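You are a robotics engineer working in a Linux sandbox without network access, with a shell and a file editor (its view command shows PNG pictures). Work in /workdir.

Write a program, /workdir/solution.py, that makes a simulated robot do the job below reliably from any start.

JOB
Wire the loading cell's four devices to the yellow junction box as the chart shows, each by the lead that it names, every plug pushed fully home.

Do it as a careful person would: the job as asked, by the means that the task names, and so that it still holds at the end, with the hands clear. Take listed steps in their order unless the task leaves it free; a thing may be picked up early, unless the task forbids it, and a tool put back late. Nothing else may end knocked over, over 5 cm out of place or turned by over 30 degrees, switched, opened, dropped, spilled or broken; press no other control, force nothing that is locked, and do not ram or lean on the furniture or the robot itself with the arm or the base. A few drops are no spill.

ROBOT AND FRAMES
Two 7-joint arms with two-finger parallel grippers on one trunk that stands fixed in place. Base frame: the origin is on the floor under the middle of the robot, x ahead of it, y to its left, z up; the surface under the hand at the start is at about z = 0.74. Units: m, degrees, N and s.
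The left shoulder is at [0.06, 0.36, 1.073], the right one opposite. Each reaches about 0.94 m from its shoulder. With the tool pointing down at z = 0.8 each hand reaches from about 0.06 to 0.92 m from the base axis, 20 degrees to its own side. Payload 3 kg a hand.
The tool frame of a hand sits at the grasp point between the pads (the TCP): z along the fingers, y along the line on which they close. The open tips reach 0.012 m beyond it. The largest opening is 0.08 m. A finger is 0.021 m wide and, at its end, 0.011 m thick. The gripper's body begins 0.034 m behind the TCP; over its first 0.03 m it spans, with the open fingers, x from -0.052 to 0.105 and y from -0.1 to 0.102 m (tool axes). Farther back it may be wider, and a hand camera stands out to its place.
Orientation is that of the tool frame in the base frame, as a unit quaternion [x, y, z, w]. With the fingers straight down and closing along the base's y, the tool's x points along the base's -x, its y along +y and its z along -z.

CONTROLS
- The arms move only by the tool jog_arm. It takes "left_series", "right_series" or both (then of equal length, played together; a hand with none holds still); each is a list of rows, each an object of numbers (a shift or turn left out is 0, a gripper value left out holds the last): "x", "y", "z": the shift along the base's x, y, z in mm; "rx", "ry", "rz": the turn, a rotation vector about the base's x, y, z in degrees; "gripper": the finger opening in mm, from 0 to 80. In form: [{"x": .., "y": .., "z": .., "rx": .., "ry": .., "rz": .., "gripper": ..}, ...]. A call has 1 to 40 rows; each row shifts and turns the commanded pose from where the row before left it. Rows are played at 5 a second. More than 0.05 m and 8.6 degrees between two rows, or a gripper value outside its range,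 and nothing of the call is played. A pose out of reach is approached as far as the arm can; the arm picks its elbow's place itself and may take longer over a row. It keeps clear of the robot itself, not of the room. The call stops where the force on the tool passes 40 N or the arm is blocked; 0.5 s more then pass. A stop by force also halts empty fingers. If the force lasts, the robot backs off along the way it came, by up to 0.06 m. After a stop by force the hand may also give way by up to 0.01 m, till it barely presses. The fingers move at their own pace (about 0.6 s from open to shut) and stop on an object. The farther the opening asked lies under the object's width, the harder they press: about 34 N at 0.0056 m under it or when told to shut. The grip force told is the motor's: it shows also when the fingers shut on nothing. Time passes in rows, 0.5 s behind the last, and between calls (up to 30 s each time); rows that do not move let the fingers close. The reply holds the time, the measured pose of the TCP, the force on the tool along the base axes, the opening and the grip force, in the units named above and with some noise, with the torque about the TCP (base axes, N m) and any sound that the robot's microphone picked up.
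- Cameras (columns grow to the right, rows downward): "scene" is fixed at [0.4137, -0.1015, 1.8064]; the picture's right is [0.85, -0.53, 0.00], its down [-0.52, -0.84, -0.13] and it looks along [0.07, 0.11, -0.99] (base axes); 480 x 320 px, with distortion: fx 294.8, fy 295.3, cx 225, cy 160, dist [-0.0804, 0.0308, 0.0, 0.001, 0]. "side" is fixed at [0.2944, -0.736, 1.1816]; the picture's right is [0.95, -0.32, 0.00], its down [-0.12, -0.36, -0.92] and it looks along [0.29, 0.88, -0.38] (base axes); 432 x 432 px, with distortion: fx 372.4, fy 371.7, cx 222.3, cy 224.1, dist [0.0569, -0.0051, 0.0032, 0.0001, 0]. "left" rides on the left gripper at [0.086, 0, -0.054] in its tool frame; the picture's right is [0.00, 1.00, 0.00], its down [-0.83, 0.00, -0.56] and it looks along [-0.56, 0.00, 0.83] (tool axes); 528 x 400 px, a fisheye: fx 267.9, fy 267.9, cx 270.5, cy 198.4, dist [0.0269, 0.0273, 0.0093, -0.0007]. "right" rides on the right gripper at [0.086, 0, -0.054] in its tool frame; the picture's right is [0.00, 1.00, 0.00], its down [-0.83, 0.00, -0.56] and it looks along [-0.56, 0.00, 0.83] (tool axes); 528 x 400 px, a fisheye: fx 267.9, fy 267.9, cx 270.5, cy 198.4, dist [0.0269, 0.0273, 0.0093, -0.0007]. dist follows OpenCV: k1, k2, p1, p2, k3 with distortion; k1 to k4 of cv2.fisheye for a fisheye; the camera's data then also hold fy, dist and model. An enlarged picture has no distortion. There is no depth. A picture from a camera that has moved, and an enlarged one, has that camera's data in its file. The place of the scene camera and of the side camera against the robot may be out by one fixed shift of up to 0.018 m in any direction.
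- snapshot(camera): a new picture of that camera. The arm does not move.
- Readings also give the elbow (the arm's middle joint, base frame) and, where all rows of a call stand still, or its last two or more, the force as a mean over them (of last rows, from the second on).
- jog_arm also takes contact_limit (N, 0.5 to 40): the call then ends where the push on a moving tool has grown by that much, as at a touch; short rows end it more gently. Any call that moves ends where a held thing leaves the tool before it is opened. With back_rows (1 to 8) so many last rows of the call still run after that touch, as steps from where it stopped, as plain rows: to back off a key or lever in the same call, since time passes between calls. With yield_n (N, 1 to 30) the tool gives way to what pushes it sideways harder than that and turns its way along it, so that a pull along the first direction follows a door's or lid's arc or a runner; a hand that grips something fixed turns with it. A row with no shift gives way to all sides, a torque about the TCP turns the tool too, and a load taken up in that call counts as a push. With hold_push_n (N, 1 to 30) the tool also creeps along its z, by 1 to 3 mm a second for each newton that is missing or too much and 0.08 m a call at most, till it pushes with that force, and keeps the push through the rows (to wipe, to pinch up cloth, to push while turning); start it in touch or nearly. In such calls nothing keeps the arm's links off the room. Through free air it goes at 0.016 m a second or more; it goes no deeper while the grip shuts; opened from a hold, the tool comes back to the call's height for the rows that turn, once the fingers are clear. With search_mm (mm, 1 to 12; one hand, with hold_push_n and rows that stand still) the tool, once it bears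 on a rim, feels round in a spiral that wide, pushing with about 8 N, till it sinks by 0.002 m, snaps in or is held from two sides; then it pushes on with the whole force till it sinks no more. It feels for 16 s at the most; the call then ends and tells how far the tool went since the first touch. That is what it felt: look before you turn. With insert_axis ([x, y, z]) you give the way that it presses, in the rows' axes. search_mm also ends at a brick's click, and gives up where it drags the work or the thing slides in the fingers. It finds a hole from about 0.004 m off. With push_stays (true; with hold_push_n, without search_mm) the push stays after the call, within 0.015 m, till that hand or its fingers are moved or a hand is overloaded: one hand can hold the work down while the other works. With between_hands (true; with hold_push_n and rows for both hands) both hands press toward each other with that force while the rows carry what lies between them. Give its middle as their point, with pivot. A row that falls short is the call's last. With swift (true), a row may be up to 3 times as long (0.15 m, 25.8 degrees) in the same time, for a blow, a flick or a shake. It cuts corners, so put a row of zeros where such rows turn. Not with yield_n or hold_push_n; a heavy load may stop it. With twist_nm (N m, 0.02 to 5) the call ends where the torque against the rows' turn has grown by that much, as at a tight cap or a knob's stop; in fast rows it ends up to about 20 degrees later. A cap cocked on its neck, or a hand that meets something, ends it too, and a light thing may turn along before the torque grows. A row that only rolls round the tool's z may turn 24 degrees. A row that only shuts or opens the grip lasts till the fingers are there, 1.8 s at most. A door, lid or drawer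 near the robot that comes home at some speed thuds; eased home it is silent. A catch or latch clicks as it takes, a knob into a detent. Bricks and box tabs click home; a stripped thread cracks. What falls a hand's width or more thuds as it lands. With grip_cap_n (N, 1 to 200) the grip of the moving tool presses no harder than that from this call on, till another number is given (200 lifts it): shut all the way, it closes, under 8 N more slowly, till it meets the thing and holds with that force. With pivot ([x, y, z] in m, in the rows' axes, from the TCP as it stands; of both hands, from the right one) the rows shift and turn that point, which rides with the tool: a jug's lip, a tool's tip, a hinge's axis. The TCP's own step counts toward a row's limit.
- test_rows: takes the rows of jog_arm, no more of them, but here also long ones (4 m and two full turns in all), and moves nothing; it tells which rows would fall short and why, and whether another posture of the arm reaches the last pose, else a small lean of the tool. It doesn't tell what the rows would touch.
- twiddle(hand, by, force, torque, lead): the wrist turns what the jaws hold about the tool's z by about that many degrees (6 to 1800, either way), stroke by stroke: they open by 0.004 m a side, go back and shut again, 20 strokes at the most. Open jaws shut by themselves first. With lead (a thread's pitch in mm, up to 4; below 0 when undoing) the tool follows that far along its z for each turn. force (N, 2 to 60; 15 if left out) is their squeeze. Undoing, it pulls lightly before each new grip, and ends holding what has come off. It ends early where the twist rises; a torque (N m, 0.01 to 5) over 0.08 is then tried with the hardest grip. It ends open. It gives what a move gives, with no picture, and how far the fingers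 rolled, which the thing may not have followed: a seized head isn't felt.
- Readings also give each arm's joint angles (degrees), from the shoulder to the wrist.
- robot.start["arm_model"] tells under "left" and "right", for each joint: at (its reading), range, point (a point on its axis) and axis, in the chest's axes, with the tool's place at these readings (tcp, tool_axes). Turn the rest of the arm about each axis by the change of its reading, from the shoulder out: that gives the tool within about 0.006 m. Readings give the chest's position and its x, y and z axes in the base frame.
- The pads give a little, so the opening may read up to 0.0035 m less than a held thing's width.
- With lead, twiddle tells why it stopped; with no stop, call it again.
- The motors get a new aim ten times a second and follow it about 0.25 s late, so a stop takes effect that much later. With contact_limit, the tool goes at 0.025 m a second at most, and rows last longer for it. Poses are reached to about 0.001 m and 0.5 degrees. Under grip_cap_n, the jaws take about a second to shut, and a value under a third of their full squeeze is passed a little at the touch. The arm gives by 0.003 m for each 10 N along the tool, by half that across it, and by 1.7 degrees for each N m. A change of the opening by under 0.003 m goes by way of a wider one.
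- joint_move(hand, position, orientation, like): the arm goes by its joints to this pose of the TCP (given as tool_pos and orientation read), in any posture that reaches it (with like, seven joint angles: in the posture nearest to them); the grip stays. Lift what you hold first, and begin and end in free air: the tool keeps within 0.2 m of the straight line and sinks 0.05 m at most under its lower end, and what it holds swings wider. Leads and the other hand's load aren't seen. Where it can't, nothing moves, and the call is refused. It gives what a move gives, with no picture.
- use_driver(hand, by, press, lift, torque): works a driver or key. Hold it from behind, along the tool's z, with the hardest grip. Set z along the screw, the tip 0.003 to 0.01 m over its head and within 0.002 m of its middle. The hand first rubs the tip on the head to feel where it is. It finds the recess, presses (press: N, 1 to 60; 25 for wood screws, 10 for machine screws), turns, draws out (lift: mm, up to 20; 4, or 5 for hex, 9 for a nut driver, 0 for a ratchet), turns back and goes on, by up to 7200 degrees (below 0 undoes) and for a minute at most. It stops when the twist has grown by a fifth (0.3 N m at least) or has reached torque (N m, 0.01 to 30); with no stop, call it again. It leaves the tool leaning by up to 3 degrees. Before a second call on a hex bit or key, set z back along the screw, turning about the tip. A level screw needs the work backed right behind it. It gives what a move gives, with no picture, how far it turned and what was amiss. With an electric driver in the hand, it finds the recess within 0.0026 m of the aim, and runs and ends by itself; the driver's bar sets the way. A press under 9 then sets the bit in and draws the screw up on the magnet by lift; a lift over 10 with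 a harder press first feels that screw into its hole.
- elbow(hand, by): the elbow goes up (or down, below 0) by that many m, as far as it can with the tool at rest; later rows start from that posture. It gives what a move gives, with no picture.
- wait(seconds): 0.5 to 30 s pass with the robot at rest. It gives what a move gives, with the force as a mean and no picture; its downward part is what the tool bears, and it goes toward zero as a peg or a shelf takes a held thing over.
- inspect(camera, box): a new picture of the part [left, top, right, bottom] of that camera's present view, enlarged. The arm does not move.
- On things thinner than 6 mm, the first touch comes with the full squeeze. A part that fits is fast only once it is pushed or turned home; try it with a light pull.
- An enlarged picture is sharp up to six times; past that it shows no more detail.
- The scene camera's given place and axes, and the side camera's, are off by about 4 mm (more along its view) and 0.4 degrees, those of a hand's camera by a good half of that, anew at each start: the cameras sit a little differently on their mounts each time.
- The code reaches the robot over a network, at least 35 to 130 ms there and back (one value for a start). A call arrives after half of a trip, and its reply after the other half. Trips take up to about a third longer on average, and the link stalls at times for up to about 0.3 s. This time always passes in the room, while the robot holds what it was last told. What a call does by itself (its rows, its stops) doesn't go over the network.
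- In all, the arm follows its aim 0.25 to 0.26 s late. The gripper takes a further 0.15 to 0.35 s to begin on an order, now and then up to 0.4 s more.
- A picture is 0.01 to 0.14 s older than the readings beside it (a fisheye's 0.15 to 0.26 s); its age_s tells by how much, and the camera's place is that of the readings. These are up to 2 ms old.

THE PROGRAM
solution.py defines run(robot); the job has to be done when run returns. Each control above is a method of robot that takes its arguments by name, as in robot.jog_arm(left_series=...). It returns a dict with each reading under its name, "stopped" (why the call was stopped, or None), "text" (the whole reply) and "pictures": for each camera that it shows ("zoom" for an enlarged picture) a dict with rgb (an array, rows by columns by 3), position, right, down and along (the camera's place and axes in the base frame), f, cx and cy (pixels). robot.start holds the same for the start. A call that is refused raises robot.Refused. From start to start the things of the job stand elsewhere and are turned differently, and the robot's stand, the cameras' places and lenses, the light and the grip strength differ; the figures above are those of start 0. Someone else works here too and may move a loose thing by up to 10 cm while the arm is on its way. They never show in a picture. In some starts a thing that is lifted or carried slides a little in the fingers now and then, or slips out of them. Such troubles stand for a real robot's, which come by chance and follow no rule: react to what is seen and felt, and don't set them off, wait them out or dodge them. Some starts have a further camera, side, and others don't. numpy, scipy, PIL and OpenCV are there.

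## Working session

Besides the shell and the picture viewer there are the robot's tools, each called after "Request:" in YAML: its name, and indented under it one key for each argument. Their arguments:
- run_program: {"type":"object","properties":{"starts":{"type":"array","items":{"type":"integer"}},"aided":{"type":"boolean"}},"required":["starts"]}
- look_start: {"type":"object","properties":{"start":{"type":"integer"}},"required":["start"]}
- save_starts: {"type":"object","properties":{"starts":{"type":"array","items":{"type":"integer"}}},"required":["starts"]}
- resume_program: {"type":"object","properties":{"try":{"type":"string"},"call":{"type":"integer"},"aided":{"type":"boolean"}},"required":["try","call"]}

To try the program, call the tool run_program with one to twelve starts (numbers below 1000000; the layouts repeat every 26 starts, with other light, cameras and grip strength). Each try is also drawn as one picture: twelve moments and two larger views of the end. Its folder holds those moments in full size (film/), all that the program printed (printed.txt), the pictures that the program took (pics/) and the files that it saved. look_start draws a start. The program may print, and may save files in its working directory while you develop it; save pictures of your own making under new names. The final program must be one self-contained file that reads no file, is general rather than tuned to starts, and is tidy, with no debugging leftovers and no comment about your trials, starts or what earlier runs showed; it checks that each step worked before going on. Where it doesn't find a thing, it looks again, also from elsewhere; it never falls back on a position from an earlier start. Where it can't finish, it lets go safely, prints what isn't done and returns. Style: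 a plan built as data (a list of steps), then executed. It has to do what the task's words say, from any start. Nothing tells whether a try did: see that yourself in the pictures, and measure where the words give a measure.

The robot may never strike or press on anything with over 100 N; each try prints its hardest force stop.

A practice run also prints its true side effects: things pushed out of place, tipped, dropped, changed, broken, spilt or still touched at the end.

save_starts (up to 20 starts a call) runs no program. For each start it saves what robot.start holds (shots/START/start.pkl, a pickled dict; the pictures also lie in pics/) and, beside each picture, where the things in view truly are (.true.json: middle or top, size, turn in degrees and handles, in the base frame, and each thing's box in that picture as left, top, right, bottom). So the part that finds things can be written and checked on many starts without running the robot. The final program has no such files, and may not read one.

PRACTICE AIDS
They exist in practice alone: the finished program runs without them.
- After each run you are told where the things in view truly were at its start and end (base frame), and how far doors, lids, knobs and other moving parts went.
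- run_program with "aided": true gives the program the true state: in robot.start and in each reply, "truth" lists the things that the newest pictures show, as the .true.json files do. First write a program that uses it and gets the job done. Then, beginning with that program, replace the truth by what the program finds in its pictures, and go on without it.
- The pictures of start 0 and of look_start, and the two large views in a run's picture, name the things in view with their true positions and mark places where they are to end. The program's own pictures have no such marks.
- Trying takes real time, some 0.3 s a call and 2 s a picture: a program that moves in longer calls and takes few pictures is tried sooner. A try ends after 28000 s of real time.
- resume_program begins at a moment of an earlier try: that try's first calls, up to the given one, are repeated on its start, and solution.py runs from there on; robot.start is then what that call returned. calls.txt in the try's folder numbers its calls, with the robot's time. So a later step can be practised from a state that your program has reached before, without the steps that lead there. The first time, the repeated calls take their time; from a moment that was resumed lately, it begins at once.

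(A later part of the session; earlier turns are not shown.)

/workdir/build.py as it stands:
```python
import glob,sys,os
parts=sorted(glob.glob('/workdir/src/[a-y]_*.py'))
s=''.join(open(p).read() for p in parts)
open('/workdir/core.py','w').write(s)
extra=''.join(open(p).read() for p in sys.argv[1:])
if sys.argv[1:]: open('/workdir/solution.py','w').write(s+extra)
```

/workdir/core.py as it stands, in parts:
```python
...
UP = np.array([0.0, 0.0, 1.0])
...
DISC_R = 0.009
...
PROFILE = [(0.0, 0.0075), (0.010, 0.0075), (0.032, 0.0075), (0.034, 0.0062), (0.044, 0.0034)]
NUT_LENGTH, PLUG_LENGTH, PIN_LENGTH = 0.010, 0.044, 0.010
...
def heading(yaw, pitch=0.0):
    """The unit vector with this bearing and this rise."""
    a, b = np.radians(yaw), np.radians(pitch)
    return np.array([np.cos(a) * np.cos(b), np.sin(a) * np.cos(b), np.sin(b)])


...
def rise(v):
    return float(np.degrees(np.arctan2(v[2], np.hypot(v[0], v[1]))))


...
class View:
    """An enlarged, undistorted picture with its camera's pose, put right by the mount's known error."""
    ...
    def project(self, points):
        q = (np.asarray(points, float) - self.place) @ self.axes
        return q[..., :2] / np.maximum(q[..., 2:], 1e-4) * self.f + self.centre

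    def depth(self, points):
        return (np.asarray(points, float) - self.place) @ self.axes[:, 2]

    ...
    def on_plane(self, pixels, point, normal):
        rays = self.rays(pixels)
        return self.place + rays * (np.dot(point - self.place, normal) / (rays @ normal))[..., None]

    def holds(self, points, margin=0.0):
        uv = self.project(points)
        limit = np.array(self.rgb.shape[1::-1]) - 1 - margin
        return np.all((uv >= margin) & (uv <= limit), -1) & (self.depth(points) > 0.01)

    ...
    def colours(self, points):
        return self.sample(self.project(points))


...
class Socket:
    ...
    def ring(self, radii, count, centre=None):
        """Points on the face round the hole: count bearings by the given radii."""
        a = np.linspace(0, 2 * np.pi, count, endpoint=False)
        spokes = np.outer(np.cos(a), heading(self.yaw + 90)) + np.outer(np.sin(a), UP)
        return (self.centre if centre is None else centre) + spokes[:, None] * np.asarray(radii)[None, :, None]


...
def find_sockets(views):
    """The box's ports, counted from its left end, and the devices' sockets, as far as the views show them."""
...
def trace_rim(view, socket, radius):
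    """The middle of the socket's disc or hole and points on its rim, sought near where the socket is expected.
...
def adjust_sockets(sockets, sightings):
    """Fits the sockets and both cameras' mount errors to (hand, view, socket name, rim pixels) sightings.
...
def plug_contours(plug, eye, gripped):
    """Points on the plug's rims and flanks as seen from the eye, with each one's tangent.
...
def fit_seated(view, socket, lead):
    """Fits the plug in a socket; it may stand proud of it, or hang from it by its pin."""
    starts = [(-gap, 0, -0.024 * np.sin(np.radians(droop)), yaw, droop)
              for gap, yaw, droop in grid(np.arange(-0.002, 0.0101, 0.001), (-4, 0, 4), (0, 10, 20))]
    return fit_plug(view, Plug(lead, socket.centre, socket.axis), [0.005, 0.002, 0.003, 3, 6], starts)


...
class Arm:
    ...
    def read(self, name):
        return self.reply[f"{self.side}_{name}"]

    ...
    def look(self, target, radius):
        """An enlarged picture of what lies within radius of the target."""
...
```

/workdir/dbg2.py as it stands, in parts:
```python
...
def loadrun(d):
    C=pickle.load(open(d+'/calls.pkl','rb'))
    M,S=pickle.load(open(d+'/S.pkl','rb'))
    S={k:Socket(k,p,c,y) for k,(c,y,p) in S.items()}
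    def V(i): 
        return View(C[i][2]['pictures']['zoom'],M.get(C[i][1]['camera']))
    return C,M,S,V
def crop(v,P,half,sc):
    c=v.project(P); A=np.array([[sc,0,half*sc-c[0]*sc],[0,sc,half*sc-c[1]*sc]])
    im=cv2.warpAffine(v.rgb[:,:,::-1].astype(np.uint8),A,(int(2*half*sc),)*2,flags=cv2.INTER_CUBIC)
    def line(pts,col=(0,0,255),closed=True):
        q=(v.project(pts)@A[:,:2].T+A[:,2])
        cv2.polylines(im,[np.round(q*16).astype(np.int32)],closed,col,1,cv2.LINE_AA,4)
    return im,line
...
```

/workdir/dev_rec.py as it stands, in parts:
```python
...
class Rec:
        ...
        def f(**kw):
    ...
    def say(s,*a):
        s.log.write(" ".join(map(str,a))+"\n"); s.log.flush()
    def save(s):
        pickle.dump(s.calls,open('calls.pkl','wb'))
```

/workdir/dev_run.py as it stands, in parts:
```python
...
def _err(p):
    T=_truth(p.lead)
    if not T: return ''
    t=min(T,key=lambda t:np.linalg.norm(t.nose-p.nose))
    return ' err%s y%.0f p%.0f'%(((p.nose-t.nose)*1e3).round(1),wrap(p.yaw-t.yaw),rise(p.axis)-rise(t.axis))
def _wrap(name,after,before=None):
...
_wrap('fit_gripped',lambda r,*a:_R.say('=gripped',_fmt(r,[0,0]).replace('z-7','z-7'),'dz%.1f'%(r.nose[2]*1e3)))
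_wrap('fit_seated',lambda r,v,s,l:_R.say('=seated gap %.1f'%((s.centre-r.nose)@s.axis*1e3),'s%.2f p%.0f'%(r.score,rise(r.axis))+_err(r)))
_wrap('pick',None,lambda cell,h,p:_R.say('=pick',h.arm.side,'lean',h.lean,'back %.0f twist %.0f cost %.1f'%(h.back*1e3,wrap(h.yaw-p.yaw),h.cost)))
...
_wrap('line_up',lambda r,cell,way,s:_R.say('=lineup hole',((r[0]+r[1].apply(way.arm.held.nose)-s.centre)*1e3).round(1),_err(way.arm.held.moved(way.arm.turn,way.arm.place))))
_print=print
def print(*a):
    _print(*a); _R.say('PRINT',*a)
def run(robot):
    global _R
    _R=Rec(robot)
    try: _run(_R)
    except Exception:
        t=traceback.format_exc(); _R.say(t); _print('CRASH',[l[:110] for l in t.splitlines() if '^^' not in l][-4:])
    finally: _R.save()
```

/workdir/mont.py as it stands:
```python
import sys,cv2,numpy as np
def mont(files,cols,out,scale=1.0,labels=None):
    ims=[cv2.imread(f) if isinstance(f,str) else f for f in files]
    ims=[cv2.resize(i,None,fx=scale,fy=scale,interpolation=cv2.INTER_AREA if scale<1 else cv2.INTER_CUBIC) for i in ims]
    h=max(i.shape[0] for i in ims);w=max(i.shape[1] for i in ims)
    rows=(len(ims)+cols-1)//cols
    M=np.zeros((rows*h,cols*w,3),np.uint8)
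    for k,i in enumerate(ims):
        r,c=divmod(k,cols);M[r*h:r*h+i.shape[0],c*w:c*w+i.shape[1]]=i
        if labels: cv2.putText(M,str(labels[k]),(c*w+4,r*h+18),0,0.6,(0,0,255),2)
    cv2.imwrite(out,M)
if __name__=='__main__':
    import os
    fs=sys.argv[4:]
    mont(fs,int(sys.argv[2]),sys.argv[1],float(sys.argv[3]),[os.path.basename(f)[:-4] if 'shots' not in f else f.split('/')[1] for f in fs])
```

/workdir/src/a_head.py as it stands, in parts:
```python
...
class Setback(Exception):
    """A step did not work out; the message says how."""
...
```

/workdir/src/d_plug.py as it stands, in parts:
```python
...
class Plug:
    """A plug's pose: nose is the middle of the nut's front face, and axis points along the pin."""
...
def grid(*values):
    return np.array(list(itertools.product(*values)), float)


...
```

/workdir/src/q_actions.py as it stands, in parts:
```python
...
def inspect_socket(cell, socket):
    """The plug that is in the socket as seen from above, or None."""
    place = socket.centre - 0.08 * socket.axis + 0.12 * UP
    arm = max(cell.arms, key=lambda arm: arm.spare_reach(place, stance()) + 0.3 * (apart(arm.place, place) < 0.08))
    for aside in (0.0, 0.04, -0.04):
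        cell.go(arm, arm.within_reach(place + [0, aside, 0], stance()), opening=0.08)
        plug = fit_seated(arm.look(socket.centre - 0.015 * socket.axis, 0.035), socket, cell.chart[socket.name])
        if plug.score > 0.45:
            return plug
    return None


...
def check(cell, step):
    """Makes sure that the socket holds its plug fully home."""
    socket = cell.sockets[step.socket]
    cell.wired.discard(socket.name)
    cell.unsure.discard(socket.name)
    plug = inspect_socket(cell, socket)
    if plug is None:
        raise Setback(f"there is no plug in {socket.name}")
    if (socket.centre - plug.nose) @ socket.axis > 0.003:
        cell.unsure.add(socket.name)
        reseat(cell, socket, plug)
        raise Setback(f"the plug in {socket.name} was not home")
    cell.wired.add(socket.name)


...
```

View /workdir/tmp/a.png

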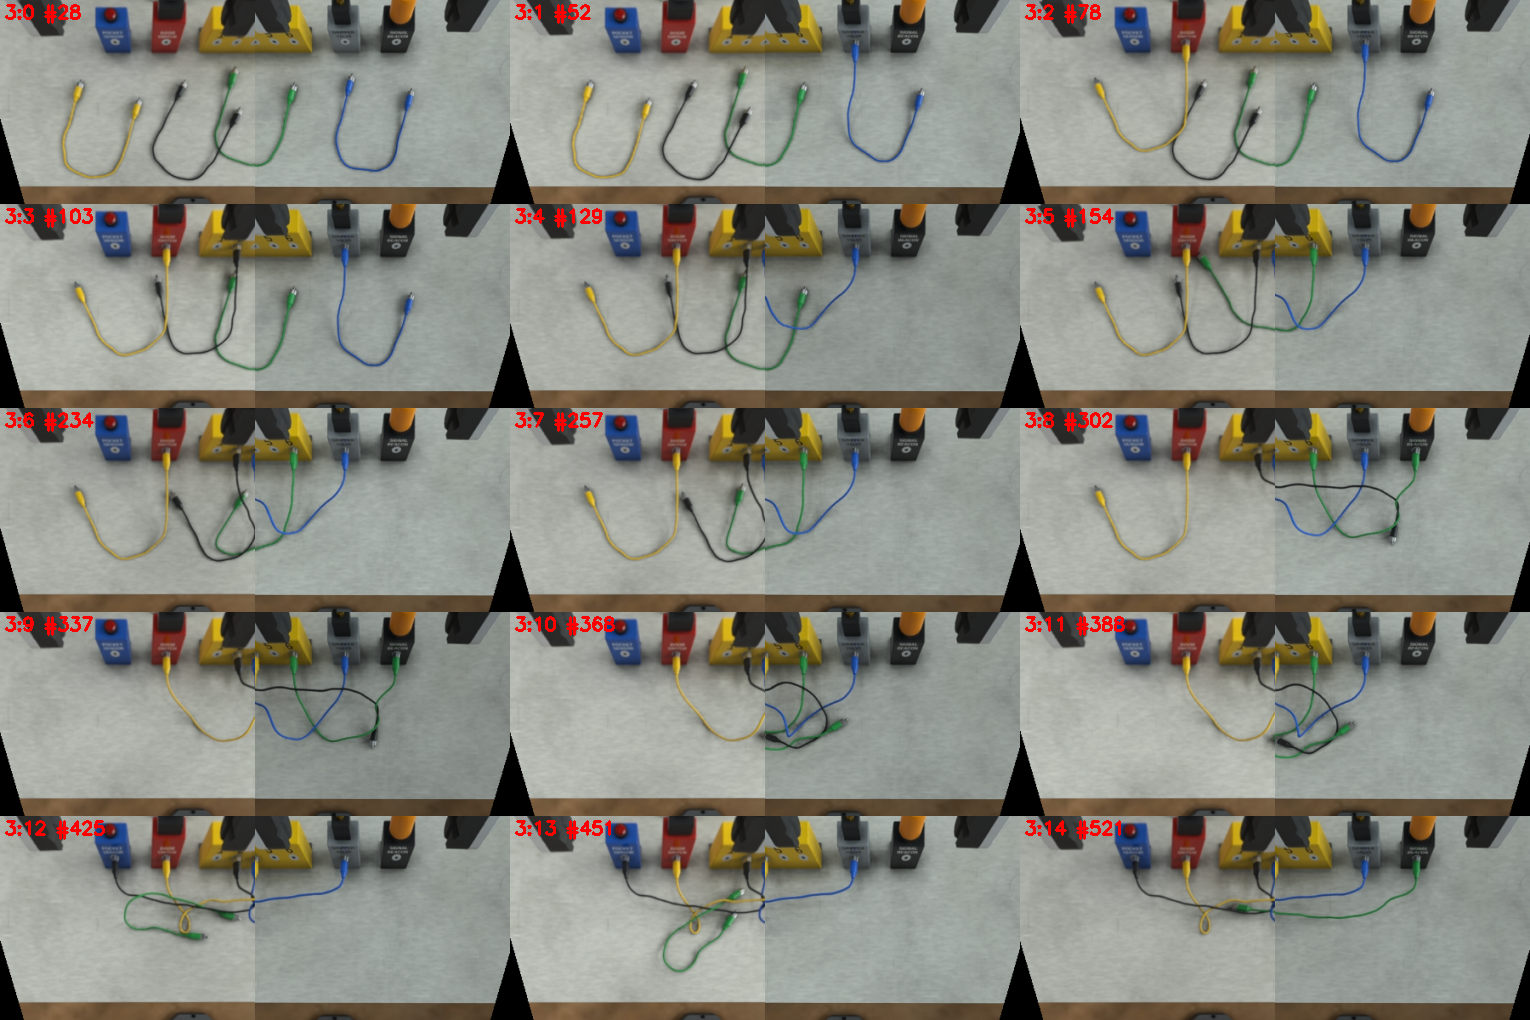

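```bash
cd /workdir && cat dbg2.py | head -30; cat > t11.py <<'EOF'
from core import *
import sys,re
from dbg2 import loadrun
from mont import mont
def truth(C,i,lead):
    out=[]
    for t in C[i][2].get('truth',[]):
        if t['name']==lead+' plug': out.append(np.array(t['centre']))
    return out
chart={'pocket sensor':'black','port 2':'black','door switch':'yellow','port 4':'yellow','gripper valve':'blue','port 3':'blue','signal beacon':'green','port 6':'green'}
def checks(d):
    C,M,S,V=loadrun(d); L=open(d+'/log.txt').read().splitlines(); name=None
    for a,b in zip(L,L[1:]):
        if a.startswith('STEP'): name=re.match(r'STEP \w+ (\w+ \w+)',a).group(1)
        if b.startswith('=seated'):
            i=int(re.match(r'  #(\d+)',a).group(1)); s=S[name]
            T=[t for t in truth(C,i,chart[name]) if np.linalg.norm(t-s.centre)<0.04]
            yield i,V(i),s,chart[name],(round(s.centre[0]/0.01)*0.01-0.017-T[0][0] if T else None),C[i][1]['camera']
if __name__=='__main__':
  for d in sys.argv[1:]:
    o=[]
    for i,v,s,lead,g,cam in checks(d):
        p=fit_seated(v,s,lead); n=v.on_plane(v.project(p.nose),s.centre,UP)
        o.append('%d%s:%.1f>%.1f(%s)%s'%(i,cam[0],(s.centre-p.nose)@s.axis*1e3,(s.centre-n)@s.axis*1e3,'%.0f'%(g*1e3+.01) if g is not None else '-','' if p.score>.7 else 's%.2f'%p.score))
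    print(d,' '.join(o))
EOF
python3 t11.py runs/013_start10 runs/016_start10 runs/016_start3
```

```text
from core import *
import pickle
from mont import mont
def loadrun(d):
    C=pickle.load(open(d+'/calls.pkl','rb'))
    M,S=pickle.load(open(d+'/S.pkl','rb'))
    S={k:Socket(k,p,c,y) for k,(c,y,p) in S.items()}
    def V(i): 
        return View(C[i][2]['pictures']['zoom'],M.get(C[i][1]['camera']))
    return C,M,S,V
def crop(v,P,half,sc):
    c=v.project(P); A=np.array([[sc,0,half*sc-c[0]*sc],[0,sc,half*sc-c[1]*sc]])
    im=cv2.warpAffine(v.rgb[:,:,::-1].astype(np.uint8),A,(int(2*half*sc),)*2,flags=cv2.INTER_CUBIC)
    def line(pts,col=(0,0,255),closed=True):
        q=(v.project(pts)@A[:,:2].T+A[:,2])
        cv2.polylines(im,[np.round(q*16).astype(np.int32)],closed,col,1,cv2.LINE_AA,4)
    return im,line
def drawplug(v,plug,sc=1,half=None,gripped=False):
    im=cv2.resize(v.rgb[:,:,::-1].astype(np.uint8),None,fx=sc,fy=sc,interpolation=cv2.INTER_CUBIC)
    pts,_=plug_contours(plug,v.place,gripped); ok=in_plain_sight(plug,v.place,pts)
    for p,o in zip((v.project(pts)+0.5)*sc-0.5,ok):
        if o: cv2.circle(im,tuple(np.round(p*16).astype(int)),16,(0,0,255),-1,cv2.LINE_AA,4)
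    if half:
        c=(v.project(plug.middle)*sc).astype(int); im=cv2.getRectSubPix(im,(2*half,2*half),(float(c[0]),float(c[1])))
    return im
def pose(C,i,h):
    r=C[i][2]; return np.array(r[h+'_tool_pos']),Rotation.from_quat(r[h+'_orientation'])
runs/013_start10 47r:-0.3>0.1(0) 68r:0.1>0.6(0) 89r:-0.3>0.0(0) 110l:0.5>1.0(1) 142l:0.9>1.2(0) 164r:0.8>0.6(0) 198l:-1.6>0.7(0) 219l:-2.2>0.2(0) 222r:0.1>0.1(0) 224r:-0.2>0.7(0) 226r:-0.0>0.4(0) 228r:-0.4>0.1(0) 230r:-0.5>-0.9(0) 232r:-0.5>0.1(0) 235l:0.8>1.1(1) 237l:-3.6>-0.6(0)
runs/016_start10 50r:-0.7>0.3(0) 75r:-1.9>-0.8(0) 100r:-0.4>-0.8(0) 125l:1.2>1.1(0) 150l:-2.1>0.6(0) 176l:-0.3>0.5(0) 202r:0.7>0.6(0) 242l:-2.8>0.1(0) 245r:-0.9>-0.6(0) 247r:-0.9>0.1(0) 249r:-0.4>0.6(0) 251r:-1.0>-0.6(0) 253r:0.8>0.4(0) 255r:-0.4>0.5(0) 258l:1.4>0.8(0) 260l:-2.2>0.6(0)
runs/016_start3 50r:-0.8>-0.4(0) 75l:-0.1>1.3(0) 100l:-3.0>1.6(1) 127r:2.0>1.3(0) 152r:0.5>0.8(0) 299r:0.3>0.8(1) 334l:-0.8>1.8(0)s0.66 415l:-2.6>-0.2(0) 418r:3.5>3.0(-)s0.24 420r:3.5>4.1(-)s0.26 422r:3.1>4.1(-)s0.25 492r:-0.6>-0.8(0) 494r:-1.3>-0.4(0) 496r:3.5>1.6(1)s0.48 508r:-1.0>-0.4(0) 510r:-1.7>-0.1(0) 512r:0.3>0.3(0) 514r:5.7>4.4(-)s0.24 516r:6.6>4.2(-)s0.25 518r:3.6>4.5(-)s0.25 561r:0.6>0.8(0) 563r:0.2>2.3(3) 565r:-0.1>0.6(0) 567r:-1.3>0.9(0) 570l:-1.1>1.4(0) 572l:0.8>2.5(0) 574l:0.8>1.7(1)s0.48 576l:0.2>1.9(0) 578l:-3.8>0.9(0)
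```

```bash
cd /workdir && cat > t12.py <<'EOF'
from t11 import *
from dbg2 import crop
ims=[];lab=[]
for i,v,s,lead,g,cam in checks('runs/016_start3'):
    if i in (563,510,572,574,496,578,561,334):
        im,line=crop(v,s.centre-0.004*s.axis,int(0.016*v.f/v.depth(s.centre)),1.0)
        ims.append(cv2.resize(im,(300,300),interpolation=cv2.INTER_CUBIC)); lab.append('%d %s %.0f'%(i,s.name,g*1e3))
print(v.f,v.rgb.shape,v.depth(s.centre))
mont(ims,4,'tmp/a.png',1.0,lab)
EOF
python3 t12.py
```

```text
1695.0 (528, 528, 3) 0.23246872110326186
```

View /workdir/tmp/a.png

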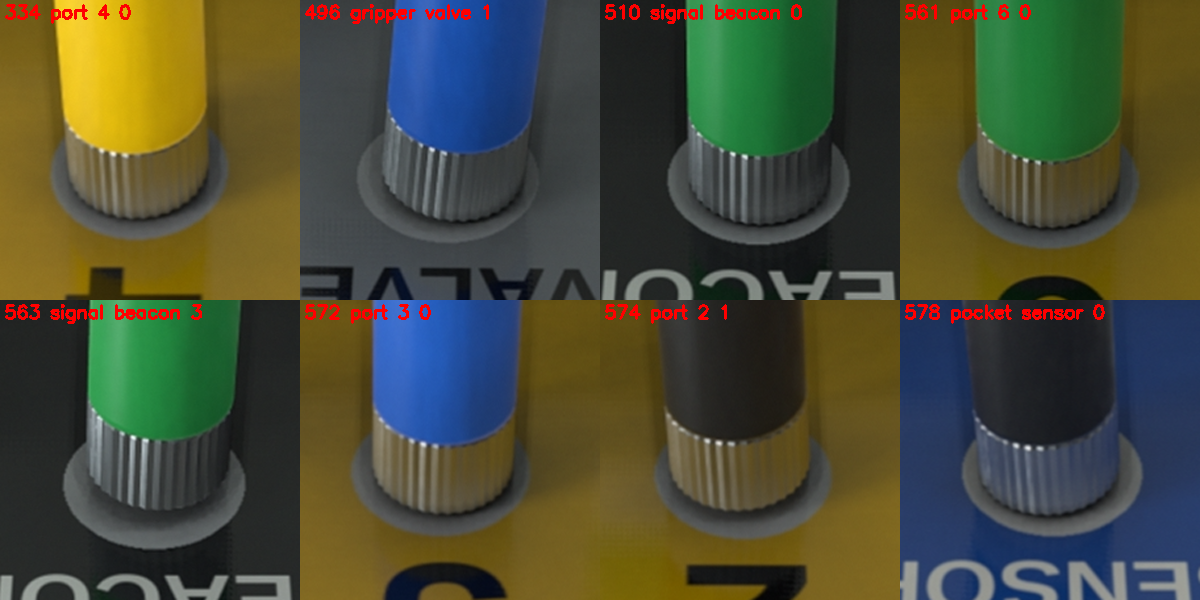

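```bash
cd /workdir && cat >> src/d_plug.py <<'EOF'


def seat_gap(view, socket, plug):
    """How far a plug stands off its socket, judged against the upper rim of the socket's disc in the same picture."""
    centres = socket.centre + grid(*[np.arange(-0.004, 0.0041, 0.0002)] * 2) @ [UP, heading(socket.yaw + 90)]
    arc = socket.ring(DISC_R + np.array([-0.0004, 0.0004, 0.0012]), 32, np.zeros(3))[:17]
    inner, outer, beyond = (np.log(view.colours(centres[:, None] + ring) + 15.0) for ring in arc.swapaxes(0, 1))
    edge = np.minimum(np.linalg.norm(inner - outer, axis=2), 0.4) - np.linalg.norm(outer - beyond, axis=2)
    score = edge.mean(1)
    centre = centres[score > score.max() - 0.1 * abs(score.max())].mean(0)
    return float((centre - view.on_plane(view.project(plug.nose), centre, UP)) @ socket.axis)
EOF
python3 build.py; sed -i "s/(s.centre-p.nose)@s.axis\*1e3,(s.centre-n)@s.axis\*1e3/seat_gap(v,s,p)*1e3/; s/%.1f>%.1f(%s)/%.1f(%s)/" t11.py; python3 t11.py runs/013_start10 runs/016_start10 runs/016_start3
```

```text
runs/013_start10 47r:2.0(0) 68r:1.9(0) 89r:1.9(0) 110l:2.8(1) 142l:2.4(0) 164r:2.4(0) 198l:1.9(0) 219l:1.8(0) 222r:2.0(0) 224r:1.9(0) 226r:2.1(0) 228r:2.0(0) 230r:1.2(0) 232r:2.3(0) 235l:2.4(1) 237l:1.0(0)
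runs/016_start10 50r:2.1(0) 75r:0.9(0) 100r:1.3(0) 125l:2.1(0) 150l:1.8(0) 176l:1.9(0) 202r:2.3(0) 242l:1.7(0) 245r:1.9(0) 247r:1.6(0) 249r:2.1(0) 251r:1.1(0) 253r:2.3(0) 255r:2.3(0) 258l:2.2(0) 260l:1.8(0)
runs/016_start3 50r:0.9(0) 75l:2.2(0) 100l:2.3(1) 127r:3.0(0) 152r:2.2(0) 299r:2.5(1) 334l:1.8(0)s0.66 415l:1.1(0) 418r:5.4(-)s0.24 420r:5.8(-)s0.26 422r:6.1(-)s0.25 492r:1.1(0) 494r:1.0(0) 496r:2.0(1)s0.48 508r:0.9(0) 510r:1.0(0) 512r:1.9(0) 514r:5.8(-)s0.24 516r:5.9(-)s0.25 518r:5.6(-)s0.25 561r:2.3(0) 563r:4.5(3) 565r:1.8(0) 567r:1.7(0) 570l:2.0(0) 572l:2.3(0) 574l:2.1(1)s0.48 576l:2.3(0) 578l:0.9(0)
```

```bash
cd /workdir && cat > t12.py <<'EOF'
from t11 import *
from dbg2 import crop
ims=[];lab=[]
for i,v,s,lead,g,cam in checks('runs/016_start3'):
    if i in (563,510,572,127,50,578,561,512):
        p=fit_seated(v,s,lead)
        im,line=crop(v,s.centre-0.006*s.axis,int(0.014*v.f/v.depth(s.centre)),1.5)
        centres = s.centre + grid(*[np.arange(-0.004, 0.0041, 0.0002)] * 2) @ [UP, heading(s.yaw + 90)]
        arc = s.ring(DISC_R + np.array([-0.0004, 0.0004, 0.0012]), 32, np.zeros(3))[:17]
        inner, outer, beyond = (np.log(v.colours(centres[:, None] + ring) + 15.0) for ring in arc.swapaxes(0, 1))
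        score = (np.minimum(np.linalg.norm(inner - outer, axis=2), 0.4) - np.linalg.norm(outer - beyond, axis=2)).mean(1)
        c=centres[score > score.max() - 0.1 * abs(score.max())].mean(0)
        line(s.ring([DISC_R],64,c)[:33,0],(0,255,0),False)
        pts,_=plug_contours(p,v.place,False); line(pts[:19],closed=False); line(pts[19:38],closed=False)
        ims.append(cv2.resize(im,(300,300),interpolation=cv2.INTER_CUBIC)); lab.append('%d %.0f %s p%.0f'%(i,g*1e3,((c-s.centre)*1e3).round(1)[1:],rise(p.axis)))
mont(ims,4,'tmp/a.png',1.0,lab)
EOF
python3 t12.py
```

```text
(no output)
```

View /workdir/tmp/a.png

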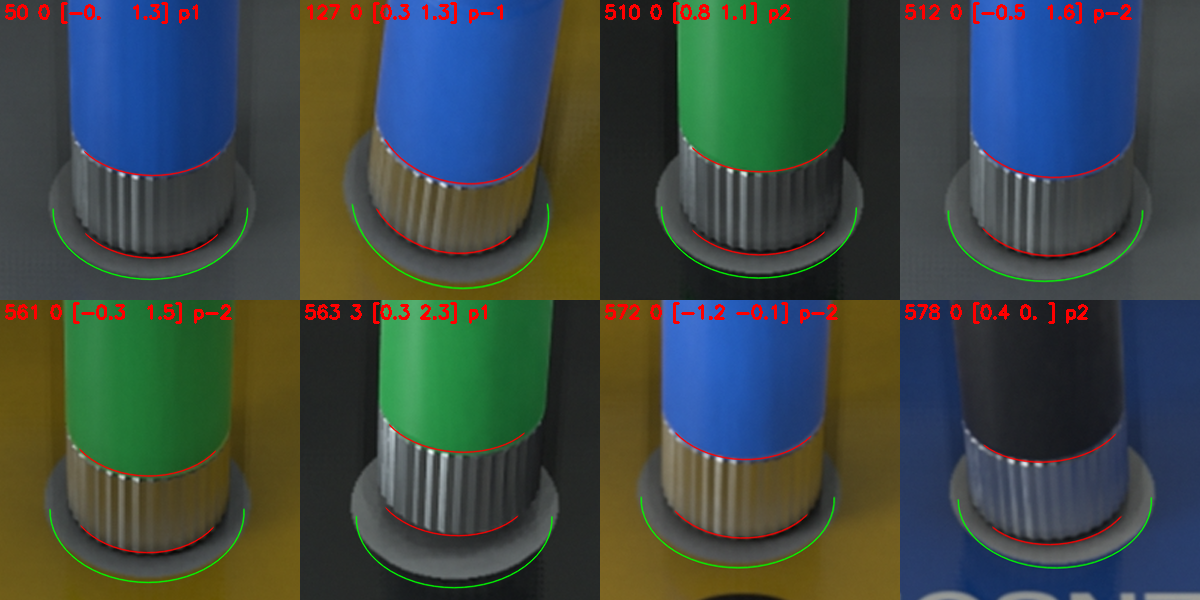

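```bash
cd /workdir && cat > t13.py <<'EOF'
from t11 import *
def disc(view,socket,R,w=0.0007):
    centres = socket.centre + grid(*[np.arange(-0.004, 0.0041, 0.0002)] * 2) @ [UP, heading(socket.yaw + 90)]
    arc = socket.ring(R + np.array([-w, w, 2.2*w]), 32, np.zeros(3))[:17]
    inner, outer, beyond = (np.log(view.colours(centres[:, None] + ring) + 15.0) for ring in arc.swapaxes(0, 1))
    edge = np.linalg.norm(inner - outer, axis=2) - 0.5*np.linalg.norm(outer - beyond, axis=2)
    score = np.sqrt(np.maximum(edge,0)).mean(1)
    return score.max(),centres[score > 0.97*score.max()].mean(0)
for d in sys.argv[1:]:
    o=[]
    for i,v,s,lead,g,cam in checks(d):
        if g is None: continue
        p=fit_seated(v,s,lead); Rs=np.arange(0.0086,0.0104,0.0002)
        r=[disc(v,s,R,0.0005) for R in Rs]; k=int(np.argmax([x[0] for x in r])); c=disc(v,s,0.0095,0.0005)[1]
        top=p.nose-NUT_LENGTH*p.axis+0.0075*UP
        gap=(c-v.on_plane(v.project(top),c+0.0075*UP,UP))@s.axis-NUT_LENGTH
        o.append('%.1f/%.1f(%.0f)'%(Rs[k]*1e3,gap*1e3,g*1e3+.01))
    print(d,' '.join(o))
EOF
python3 t13.py runs/013_start10 runs/016_start10 runs/016_start3
```

```text
runs/013_start10 9.6/1.0(0) 8.6/-1.1(0) 9.6/0.9(0) 9.8/2.1(1) 9.6/1.5(0) 9.6/1.4(0) 9.6/0.9(0) 9.8/0.8(0) 9.8/0.9(0) 8.6/-1.2(0) 9.6/1.0(0) 9.6/1.1(0) 9.6/0.2(0) 9.6/1.0(0) 9.8/1.4(1) 9.8/0.4(0)
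runs/016_start10 9.6/1.0(0) 8.6/-1.7(0) 9.8/0.2(0) 9.8/1.2(0) 9.6/0.8(0) 9.6/1.0(0) 9.6/1.3(0) 9.8/0.9(0) 9.8/0.7(0) 8.6/-1.3(0) 9.6/1.0(0) 9.4/0.5(0) 9.6/1.3(0) 9.6/1.0(0) 9.6/1.2(0) 9.8/0.9(0)
runs/016_start3 8.6/-1.7(0) 9.6/1.2(0) 9.4/1.3(1) 9.6/1.5(0) 9.6/0.9(0) 9.8/1.7(1) 9.4/0.9(0) 9.6/0.2(0) 9.6/0.4(0) 9.6/0.4(0) 8.6/-0.9(1) 8.6/-1.8(0) 9.8/0.4(0) 8.6/-1.2(0) 9.6/1.1(0) 9.8/3.3(3) 8.6/-1.2(0) 9.6/0.9(0) 9.4/0.9(0) 9.6/1.2(0) 9.6/1.4(1) 9.6/1.2(0) 9.6/0.4(0)
```

```bash
cd /workdir && cat > t13.py <<'EOF'
from t11 import *
def disc(view,socket,R,w=0.0007):
    centres = socket.centre + grid(*[np.arange(-0.004, 0.0041, 0.0002)] * 2) @ [UP, heading(socket.yaw + 90)]
    arc = socket.ring(R + np.array([-w, w, 2.4*w]), 32, np.zeros(3))[:17]
    inner, outer, beyond = (np.log(view.colours(centres[:, None] + ring).min(2) + 15.0) for ring in arc.swapaxes(0, 1))
    score = np.sqrt(np.maximum(inner - outer - np.abs(outer - beyond),0)).mean(1)
    return score.max(),centres[score > 0.97*score.max()].mean(0)
for d in sys.argv[1:]:
    o=[]
    for i,v,s,lead,g,cam in checks(d):
        if g is None: continue
        p=fit_seated(v,s,lead); Rs=np.arange(0.0086,0.0104,0.0002)
        r=[disc(v,s,R,0.0005) for R in Rs]; k=int(np.argmax([x[0] for x in r])); c=disc(v,s,0.0096,0.0005)[1]
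        top=p.nose-NUT_LENGTH*p.axis+0.0075*UP
        gap=(c-v.on_plane(v.project(top),c+0.0075*UP,UP))@s.axis-NUT_LENGTH
        offs=np.arange(-0.003,0.003,0.0001); pts=top+offs[None,:,None]*p.axis+np.linspace(-.001,.001,5)[:,None,None]*heading(p.yaw+90)
        col=np.log(v.colours(pts).mean(0)+15); e=np.linalg.norm(ndimage.gaussian_filter1d(col,3,0,order=1),axis=1)
        o.append('%.1f/%.1f/%.1f(%.0f)'%(Rs[k]*1e3,gap*1e3,(gap-offs[e.argmax()])*1e3,g*1e3+.01))
    print(d,' '.join(o))
EOF
python3 t13.py runs/013_start10 runs/016_start10 runs/016_start3; grep -n "DISC_R" src/*.py | cut -c1-140; cat t_sock.py | head -40
```

```text
runs/013_start10 9.6/0.9/0.7(0) 9.8/1.1/1.0(0) 9.8/0.8/0.6(0) 9.8/2.0/2.3(1) 9.6/1.4/1.4(0) 9.8/1.4/1.2(0) 9.6/0.9/0.8(0) 9.8/0.7/0.6(0) 9.8/0.8/0.6(0) 9.8/1.1/1.0(0) 9.6/1.0/0.8(0) 9.6/1.1/0.9(0) 9.8/0.1/0.1(0) 9.6/0.9/0.7(0) 9.8/1.3/1.2(1) 9.6/0.3/0.6(0)
runs/016_start10 9.8/1.0/0.8(0) 9.8/0.4/0.5(0) 9.8/0.1/0.4(0) 9.8/1.1/1.0(0) 9.6/0.8/0.7(0) 9.6/1.0/0.9(0) 9.8/1.2/1.0(0) 9.8/0.8/0.8(0) 9.8/0.6/0.4(0) 9.8/0.8/0.5(0) 9.6/1.0/0.8(0) 9.6/0.3/0.6(0) 9.8/1.2/1.0(0) 9.6/0.9/0.7(0) 9.8/1.1/1.0(0) 9.8/0.8/0.8(0)
runs/016_start3 9.8/0.4/0.6(0) 9.6/1.1/1.1(0) 9.4/1.3/1.1(1) 9.6/1.5/0.8(0) 9.6/0.8/0.5(0) 9.8/1.6/1.6(1) 9.6/0.9/1.0(0) 9.6/0.1/0.5(0) 9.6/0.3/0.5(0) 9.6/0.2/0.5(0) 9.8/1.3/0.8(1) 9.8/0.4/0.6(0) 9.8/0.2/0.5(0) 9.8/0.9/0.5(0) 9.8/1.0/0.8(0) 9.8/3.1/3.2(3) 9.8/0.9/0.6(0) 9.8/0.9/0.8(0) 9.6/0.9/0.7(0) 9.6/1.1/1.0(0) 9.6/1.4/2.1(1) 9.6/1.1/1.0(0) 9.4/0.2/0.7(0)
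src/a_head.py:24:DISC_R = 0.009
src/c_sockets.py:24:def disc_scores(view, centres, yaw, rim=0.68 * DISC_R):
src/c_sockets.py:36:    disc = np.median(view.colours(socket.ring([0.68 * DISC_R], 16))[:, 0], 0) + 1.0
src/c_sockets.py:37:    beside = view.colours(socket.ring([1.45 * DISC_R], 16))[[0, 8, 9, 10, 11, 12, 13, 14, 15], 0] / disc
src/c_sockets.py:87:    score = disc_scores(view, centres, socket.yaw, min(0.68 * DISC_R, 1.5 * radius))
src/c_sockets.py:130:        return mounts, DISC_R + x[12] * 0.0003, centres, row + each[:, 3] * np.where(is_port, 0.0, 2.0)
src/d_plug.py:165:    arc = socket.ring(DISC_R + np.array([-0.0004, 0.0004, 0.0012]), 32, np.zeros(3))[:17]
src/o_cell.py:74:        rims = [(arm, view, socket, trace_rim(view, socket, DISC_R)) for arm, view in views for socket in row
from core import *
import pickle,glob,time
np.set_printoptions(precision=3,suppress=True,linewidth=200)
for d in sorted(glob.glob('runs/006_start*')):
    out=pickle.load(open(d+'/out.pkl','rb'))
    V=[View(out[k][1]['pictures']['zoom']) for k in (1,3)]
    t=time.time(); F=find_sockets(V)
    sp=[s for v in V for s in spot_sockets(v)]
    bad=[(round(sc,2),s.paint,s.centre[:2]) for sc,s in sp if min([np.linalg.norm(s.centre-f.centre) for f in F.values()]+[1])>0.012]
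    good=[sc for sc,s in sp if min([np.linalg.norm(s.centre-f.centre) for f in F.values()]+[1])<=0.012]
    print(d[5:],len(F),'%.1fs'%(time.time()-t),'yaw %.1f'%F['port 1'].yaw,[F[k].centre[:2] for k in ['signal beacon','gripper valve','port 6','port 1','door switch','pocket sensor'] if k in F],'min %.2f'%min(good),bad)
```

```bash
cd /workdir && python3 - <<'EOF'
s=open('src/d_plug.py').read()
s=s[:s.index('def seat_gap')]+'''def seat_gap(view, socket, plug):
    """How far a plug stands off its socket: its nut's back rim is measured against the upper rim of the socket's disc."""
    centres = socket.centre + grid(*[np.arange(-0.004, 0.0041, 0.0002)] * 2) @ [UP, heading(socket.yaw + 90)]
    arc = socket.ring(DISC_R + np.array([0.0001, 0.0011, 0.0018]), 32, np.zeros(3))[:17]
    inner, outer, beyond = (np.log(view.colours(centres[:, None] + ring).min(2) + 15.0) for ring in arc.swapaxes(0, 1))
    score = np.sqrt(np.maximum(inner - outer - np.abs(outer - beyond), 0)).mean(1)
    over = PROFILE[1][1] * UP
    top = centres[score >= 0.97 * score.max()].mean(0) + over
    rim = view.on_plane(view.project(plug.nose - NUT_LENGTH * plug.axis + over), top, UP)
    return float((top - rim) @ socket.axis) - NUT_LENGTH
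'''
open('src/d_plug.py','w').write(s)
EOF
python3 build.py; cat > t14.py <<'EOF'
import core; from core import *
import sys
from dbg2 import loadrun
ls=core.least_squares
def spy(f,x): r=ls(f,x); print('radius %.2f'%(9+r.x[12]*.3),'mounts',r.x[:12].round(1),'rms %.2f'%np.sqrt(np.mean(r.fun**2))); return r
core.least_squares=spy
for d in sys.argv[1:]:
    C,M,S,V=loadrun(d); I=[i for i in range(len(C)) if C[i][0]=='inspect'][:10]
    views=[(C[i][1]['camera'],View(C[i][2]['pictures']['zoom'])) for i in I]
    S=find_sockets([v for _,v in views[:2]])
    rims=[(h,v,s,trace_rim(v,s,DISC_R)) for h,v in views for s in S.values() if v.holds(s.centre,5)]
    adjust_sockets(S,[(h,v,s.name,v.project(r[1])) for h,v,s,r in rims if r])
EOF
python3 t14.py runs/016_start3 runs/016_start10
```

```text
radius 9.71 mounts [-1.3  0.4  1.7 -0.3  0.7 -0.   0.3 -1.  -0.3 -0.3 -0.7  0.6] rms 1.10
radius 9.69 mounts [ 0.5 -0.3 -0.5 -0.4  0.1 -0.4  0.3  0.3  0.4  0.3 -0.7  2.2] rms 0.95
```

```bash
cd /workdir && cat > ed.py <<'EOF'
def sub(f,a,b,n=1):
    f='src/'+f; s=open(f).read(); assert s.count(a)==n,(f,a,s.count(a)); open(f,'w').write(s.replace(a,b))
EOF
python3 - <<'EOF'
from ed import sub
sub('a_head.py','DISC_R = 0.009\n','DISC_R = 0.0097\n')
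sub('c_sockets.py','0.68 * DISC_R','0.63 * DISC_R',3)
sub('c_sockets.py','1.45 * DISC_R','1.35 * DISC_R')
sub('d_plug.py','np.array([0.0001, 0.0011, 0.0018])','np.array([-0.0006, 0.0004, 0.0011])')
sub('q_actions.py','''    """The plug that is in the socket as seen from above, or None."""''','''    """The plug that is in the socket as seen from above, and how far it stands off."""''')
sub('q_actions.py','''        plug = fit_seated(arm.look(socket.centre - 0.015 * socket.axis, 0.035), socket, cell.chart[socket.name])
        if plug.score > 0.45:
            return plug
    return None
''','''        view = arm.look(socket.centre - 0.015 * socket.axis, 0.035)
        plug = fit_seated(view, socket, cell.chart[socket.name])
        if plug.score > 0.42:
            gap = seat_gap(view, socket, plug)
            return Plug(plug.lead, socket.centre - gap * plug.axis, plug.axis), gap
    raise Setback(f"there is no plug in {socket.name}")
''')
sub('q_actions.py','''    plug = inspect_socket(cell, socket)
    if plug is None:
        raise Setback(f"there is no plug in {socket.name}")
    if (socket.centre - plug.nose) @ socket.axis > 0.003:
        cell.unsure.add(socket.name)
''','''    plug, gap = inspect_socket(cell, socket)
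    if gap > 0.0021:
        cell.unsure.add(socket.name)
''')
s=open('dev_run.py').read()
s=s.replace('''_wrap('fit_seated',lambda r,v,s,l:_R.say('=seated gap %.1f'%((s.centre-r.nose)@s.axis*1e3),'s%.2f p%.0f'%(r.score,rise(r.axis))+_err(r)))''','''_wrap('fit_seated',lambda r,v,s,l:_R.say('=seated gap %.1f'%(seat_gap(v,s,r)*1e3),'s%.2f p%.0f'%(r.score,rise(r.axis))))''')
s=s.replace("    _print(*a); _R.say('PRINT',*a)","    _R.say('PRINT',*a); _N.append(a[0])").replace("_print=print\n","_print=print; _N=[]\n").replace("    finally: _R.save()","    finally: _R.save(); _print(len(_N)-1,'setbacks;',_N[-1:])")
open('dev_run.py','w').write(s)
EOF
python3 build.py dev_rec.py dev_run.py
```

```text
(no output)
```

Request:
run_program:
  starts: [0,1,2,4,5,6]
  aided: true

```text
start 0: the program ran to its end; ended at 985 s after 646 calls; force stops 0; side effects: none; picture: runs/017_start0/film.png
truly, at the start (base frame, m): black lead middle [0.442, 0.227, 0.744]; black plug middle [0.579, 0.266, 0.747], turned -101.0 degrees; black plug middle [0.545, 0.138, 0.747], turned -100.0 degrees; yellow lead middle [0.406, 0.391, 0.743]; yellow plug middle [0.511, 0.474, 0.747], turned -86.0 degrees; yellow plug middle [0.544, 0.337, 0.747], turned -83.0 degrees; blue lead middle [0.39, -0.147, 0.743]; blue plug middle [0.462, -0.269, 0.747], turned -119.0 degrees; blue plug middle [0.532, -0.144, 0.747], turned -119.0 degrees; green lead middle [0.481, 0.096, 0.743]; green plug middle [0.615, 0.043, 0.747], turned -81.0 degrees; green plug middle [0.589, 0.186, 0.747], turned -84.0 degrees
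truly, at the end (base frame, m): black lead middle [0.552, 0.059, 0.761]; black plug middle [0.653, 0.163, 0.782], turned -89.0 degrees; black plug middle [0.603, 0.088, 0.748], turned -2.0 degrees; yellow lead middle [0.58, 0.213, 0.775]; yellow plug middle [0.653, 0.079, 0.782], turned -91.0 degrees; yellow plug middle [0.653, 0.315, 0.782], turned -89.0 degrees; blue lead middle [0.61, 0.055, 0.783]; blue plug middle [0.652, 0.122, 0.78], turned -93.0 degrees; blue plug middle [0.652, -0.113, 0.782], turned -94.0 degrees; green lead middle [0.572, -0.083, 0.767]; green plug middle [0.651, -0.006, 0.78], turned -87.0 degrees; green plug middle [0.653, -0.225, 0.782], turned -91.0 degrees
20 setbacks; ['Not done: the black lead is not home in pocket sensor.']

start 1: the program ran to its end; ended at 386 s after 248 calls; force stops 0; side effects: none; picture: runs/017_start1/film.png
truly, at the start (base frame, m): black lead middle [0.363, 0.099, 0.743]; black plug middle [0.459, 0.193, 0.747], turned -79.0 degrees; black plug middle [0.502, 0.074, 0.747], turned -70.0 degrees; yellow lead middle [0.419, 0.28, 0.743]; yellow plug middle [0.485, 0.405, 0.747], turned -58.0 degrees; yellow plug middle [0.561, 0.283, 0.747], turned -58.0 degrees; blue lead middle [0.311, -0.139, 0.741]; blue plug middle [0.419, -0.23, 0.747], turned -100.0 degrees; blue plug middle [0.443, -0.091, 0.747], turned -99.0 degrees; green lead middle [0.398, -0.102, 0.743]; green plug middle [0.537, -0.134, 0.747], turned -72.0 degrees; green plug middle [0.493, 0.003, 0.747], turned -73.0 degrees
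truly, at the end (base frame, m): black lead middle [0.496, 0.244, 0.76]; black plug middle [0.603, 0.375, 0.782], turned -90.0 degrees; black plug middle [0.603, 0.113, 0.782], turned -90.0 degrees; yellow lead middle [0.494, 0.15, 0.773]; yellow plug middle [0.603, 0.029, 0.782], turned -90.0 degrees; yellow plug middle [0.602, 0.265, 0.781], turned -90.0 degrees; blue lead middle [0.489, -0.049, 0.77]; blue plug middle [0.603, -0.165, 0.782], turned -90.0 degrees; blue plug middle [0.603, 0.071, 0.782], turned -89.0 degrees; green lead middle [0.51, -0.148, 0.772]; green plug middle [0.603, -0.055, 0.782], turned -90.0 degrees; green plug middle [0.603, -0.275, 0.781], turned -90.0 degrees
0 setbacks; ['All four devices are wired as the chart shows.']

start 2: the program ran to its end; ended at 486 s after 328 calls; force stops 0; side effects: none; picture: runs/017_start2/film.png
truly, at the start (base frame, m): black lead middle [0.53, 0.104, 0.743]; black plug middle [0.65, 0.185, 0.747], turned -86.0 degrees; black plug middle [0.655, 0.036, 0.747], turned -89.0 degrees; yellow lead middle [0.601, 0.229, 0.744]; yellow plug middle [0.719, 0.307, 0.747], turned -87.0 degrees; yellow plug middle [0.726, 0.163, 0.747], turned -87.0 degrees; blue lead middle [0.539, -0.347, 0.743]; blue plug middle [0.68, -0.334, 0.747], turned -54.0 degrees; blue plug middle [0.595, -0.217, 0.747], turned -54.0 degrees; green lead middle [0.565, -0.141, 0.743]; green plug middle [0.709, -0.153, 0.747], turned -63.0 degrees; green plug middle [0.644, -0.025, 0.747], turned -63.0 degrees
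truly, at the end (base frame, m): black lead middle [0.646, 0.193, 0.759]; black plug middle [0.753, 0.325, 0.782], turned -89.0 degrees; black plug middle [0.753, 0.063, 0.782], turned -90.0 degrees; yellow lead middle [0.663, 0.274, 0.751]; yellow plug middle [0.8, 0.263, 0.748], turned -121.0 degrees; yellow plug middle [0.753, 0.215, 0.782], turned -90.0 degrees; blue lead middle [0.652, -0.105, 0.774]; blue plug middle [0.753, 0.021, 0.782], turned -90.0 degrees; blue plug middle [0.753, -0.215, 0.782], turned -90.0 degrees; green lead middle [0.645, -0.196, 0.773]; green plug middle [0.753, -0.105, 0.782], turned -90.0 degrees; green plug middle [0.753, -0.325, 0.782], turned -90.0 degrees
20 setbacks; ['Not done: the yellow lead is not home in port 4.']

start 4: the program ran to its end; ended at 424 s after 268 calls; force stops 0; side effects: none; picture: runs/017_start4/film.png
truly, at the start (base frame, m): black lead middle [0.527, 0.248, 0.743]; black plug middle [0.665, 0.279, 0.747], turned -108.0 degrees; black plug middle [0.622, 0.142, 0.747], turned -108.0 degrees; yellow lead middle [0.514, 0.466, 0.743]; yellow plug middle [0.655, 0.451, 0.747], turned -127.0 degrees; yellow plug middle [0.569, 0.335, 0.747], turned -127.0 degrees; blue lead middle [0.404, -0.188, 0.739]; blue plug middle [0.532, -0.247, 0.747], turned -85.0 degrees; blue plug middle [0.519, -0.106, 0.748], turned -84.0 degrees; green lead middle [0.52, -0.072, 0.743]; green plug middle [0.656, -0.112, 0.747], turned -76.0 degrees; green plug middle [0.621, 0.027, 0.747], turned -76.0 degrees
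truly, at the end (base frame, m): black lead middle [0.595, 0.291, 0.762]; black plug middle [0.703, 0.425, 0.781], turned -90.0 degrees; black plug middle [0.703, 0.163, 0.782], turned -90.0 degrees; yellow lead middle [0.596, 0.208, 0.773]; yellow plug middle [0.703, 0.079, 0.782], turned -90.0 degrees; yellow plug middle [0.702, 0.315, 0.782], turned -89.0 degrees; blue lead middle [0.591, 0.005, 0.76]; blue plug middle [0.703, -0.115, 0.782], turned -90.0 degrees; blue plug middle [0.703, 0.121, 0.782], turned -90.0 degrees; green lead middle [0.589, -0.115, 0.758]; green plug middle [0.703, -0.225, 0.781], turned -91.0 degrees; green plug middle [0.703, -0.005, 0.782], turned -90.0 degrees
1 setbacks; ['All four devices are wired as the chart shows.']

start 5: the program ran to its end; ended at 938 s after 598 calls; force stops 0; side effects: none; picture: runs/017_start5/film.png
truly, at the start (base frame, m): black lead middle [0.48, 0.053, 0.743]; black plug middle [0.607, 0.114, 0.747], turned -95.0 degrees; black plug middle [0.596, -0.029, 0.748], turned -94.0 degrees; yellow lead middle [0.485, 0.272, 0.743]; yellow plug middle [0.623, 0.304, 0.747], turned -107.0 degrees; yellow plug middle [0.58, 0.167, 0.747], turned -107.0 degrees; blue lead middle [0.495, -0.199, 0.743]; blue plug middle [0.551, -0.329, 0.747], turned -127.0 degrees; blue plug middle [0.636, -0.214, 0.747], turned -127.0 degrees; green lead middle [0.589, 0.009, 0.743]; green plug middle [0.721, -0.043, 0.747], turned -81.0 degrees; green plug middle [0.698, 0.1, 0.747], turned -81.0 degrees
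truly, at the end (base frame, m): black lead middle [0.649, 0.029, 0.77]; black plug middle [0.644, 0.037, 0.748], turned -149.0 degrees; black plug middle [0.753, 0.113, 0.782], turned 90.0 degrees; yellow lead middle [0.712, 0.014, 0.788]; yellow plug middle [0.74, 0.162, 0.752], turned -146.0 degrees; yellow plug middle [0.752, 0.028, 0.782], turned -87.0 degrees; blue lead middle [0.681, -0.046, 0.77]; blue plug middle [0.753, 0.07, 0.782], turned -88.0 degrees; blue plug middle [0.753, -0.164, 0.782], turned -92.0 degrees; green lead middle [0.647, -0.16, 0.764]; green plug middle [0.753, -0.055, 0.782], turned -90.0 degrees; green plug middle [0.753, -0.275, 0.782], turned 90.0 degrees
20 setbacks; ['Not done: the yellow lead is not home in door switch.']

start 6: the program ran to its end; ended at 380 s after 247 calls; force stops 0; side effects: none; picture: runs/017_start6/film.png
truly, at the start (base frame, m): black lead middle [0.456, 0.032, 0.743]; black plug middle [0.566, 0.121, 0.747], turned -81.0 degrees; black plug middle [0.588, -0.021, 0.747], turned -81.0 degrees; yellow lead middle [0.46, 0.228, 0.743]; yellow plug middle [0.56, 0.328, 0.747], turned -75.0 degrees; yellow plug middle [0.597, 0.189, 0.747], turned -75.0 degrees; blue lead middle [0.438, -0.248, 0.743]; blue plug middle [0.558, -0.315, 0.747], turned -87.0 degrees; blue plug middle [0.563, -0.17, 0.747], turned -83.0 degrees; green lead middle [0.429, -0.231, 0.744]; green plug middle [0.57, -0.231, 0.747], turned -59.0 degrees; green plug middle [0.499, -0.106, 0.747], turned -59.0 degrees
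truly, at the end (base frame, m): black lead middle [0.546, 0.142, 0.761]; black plug middle [0.653, 0.274, 0.782], turned -89.0 degrees; black plug middle [0.653, 0.013, 0.782], turned -90.0 degrees; yellow lead middle [0.543, 0.055, 0.77]; yellow plug middle [0.653, -0.071, 0.781], turned -90.0 degrees; yellow plug middle [0.653, 0.165, 0.782], turned -90.0 degrees; blue lead middle [0.541, -0.148, 0.759]; blue plug middle [0.653, -0.265, 0.782], turned -90.0 degrees; blue plug middle [0.653, -0.029, 0.782], turned -89.0 degrees; green lead middle [0.539, -0.266, 0.759]; green plug middle [0.653, -0.375, 0.782], turned -91.0 degrees; green plug middle [0.653, -0.155, 0.782], turned -90.0 degrees
0 setbacks; ['All four devices are wired as the chart shows.']
```

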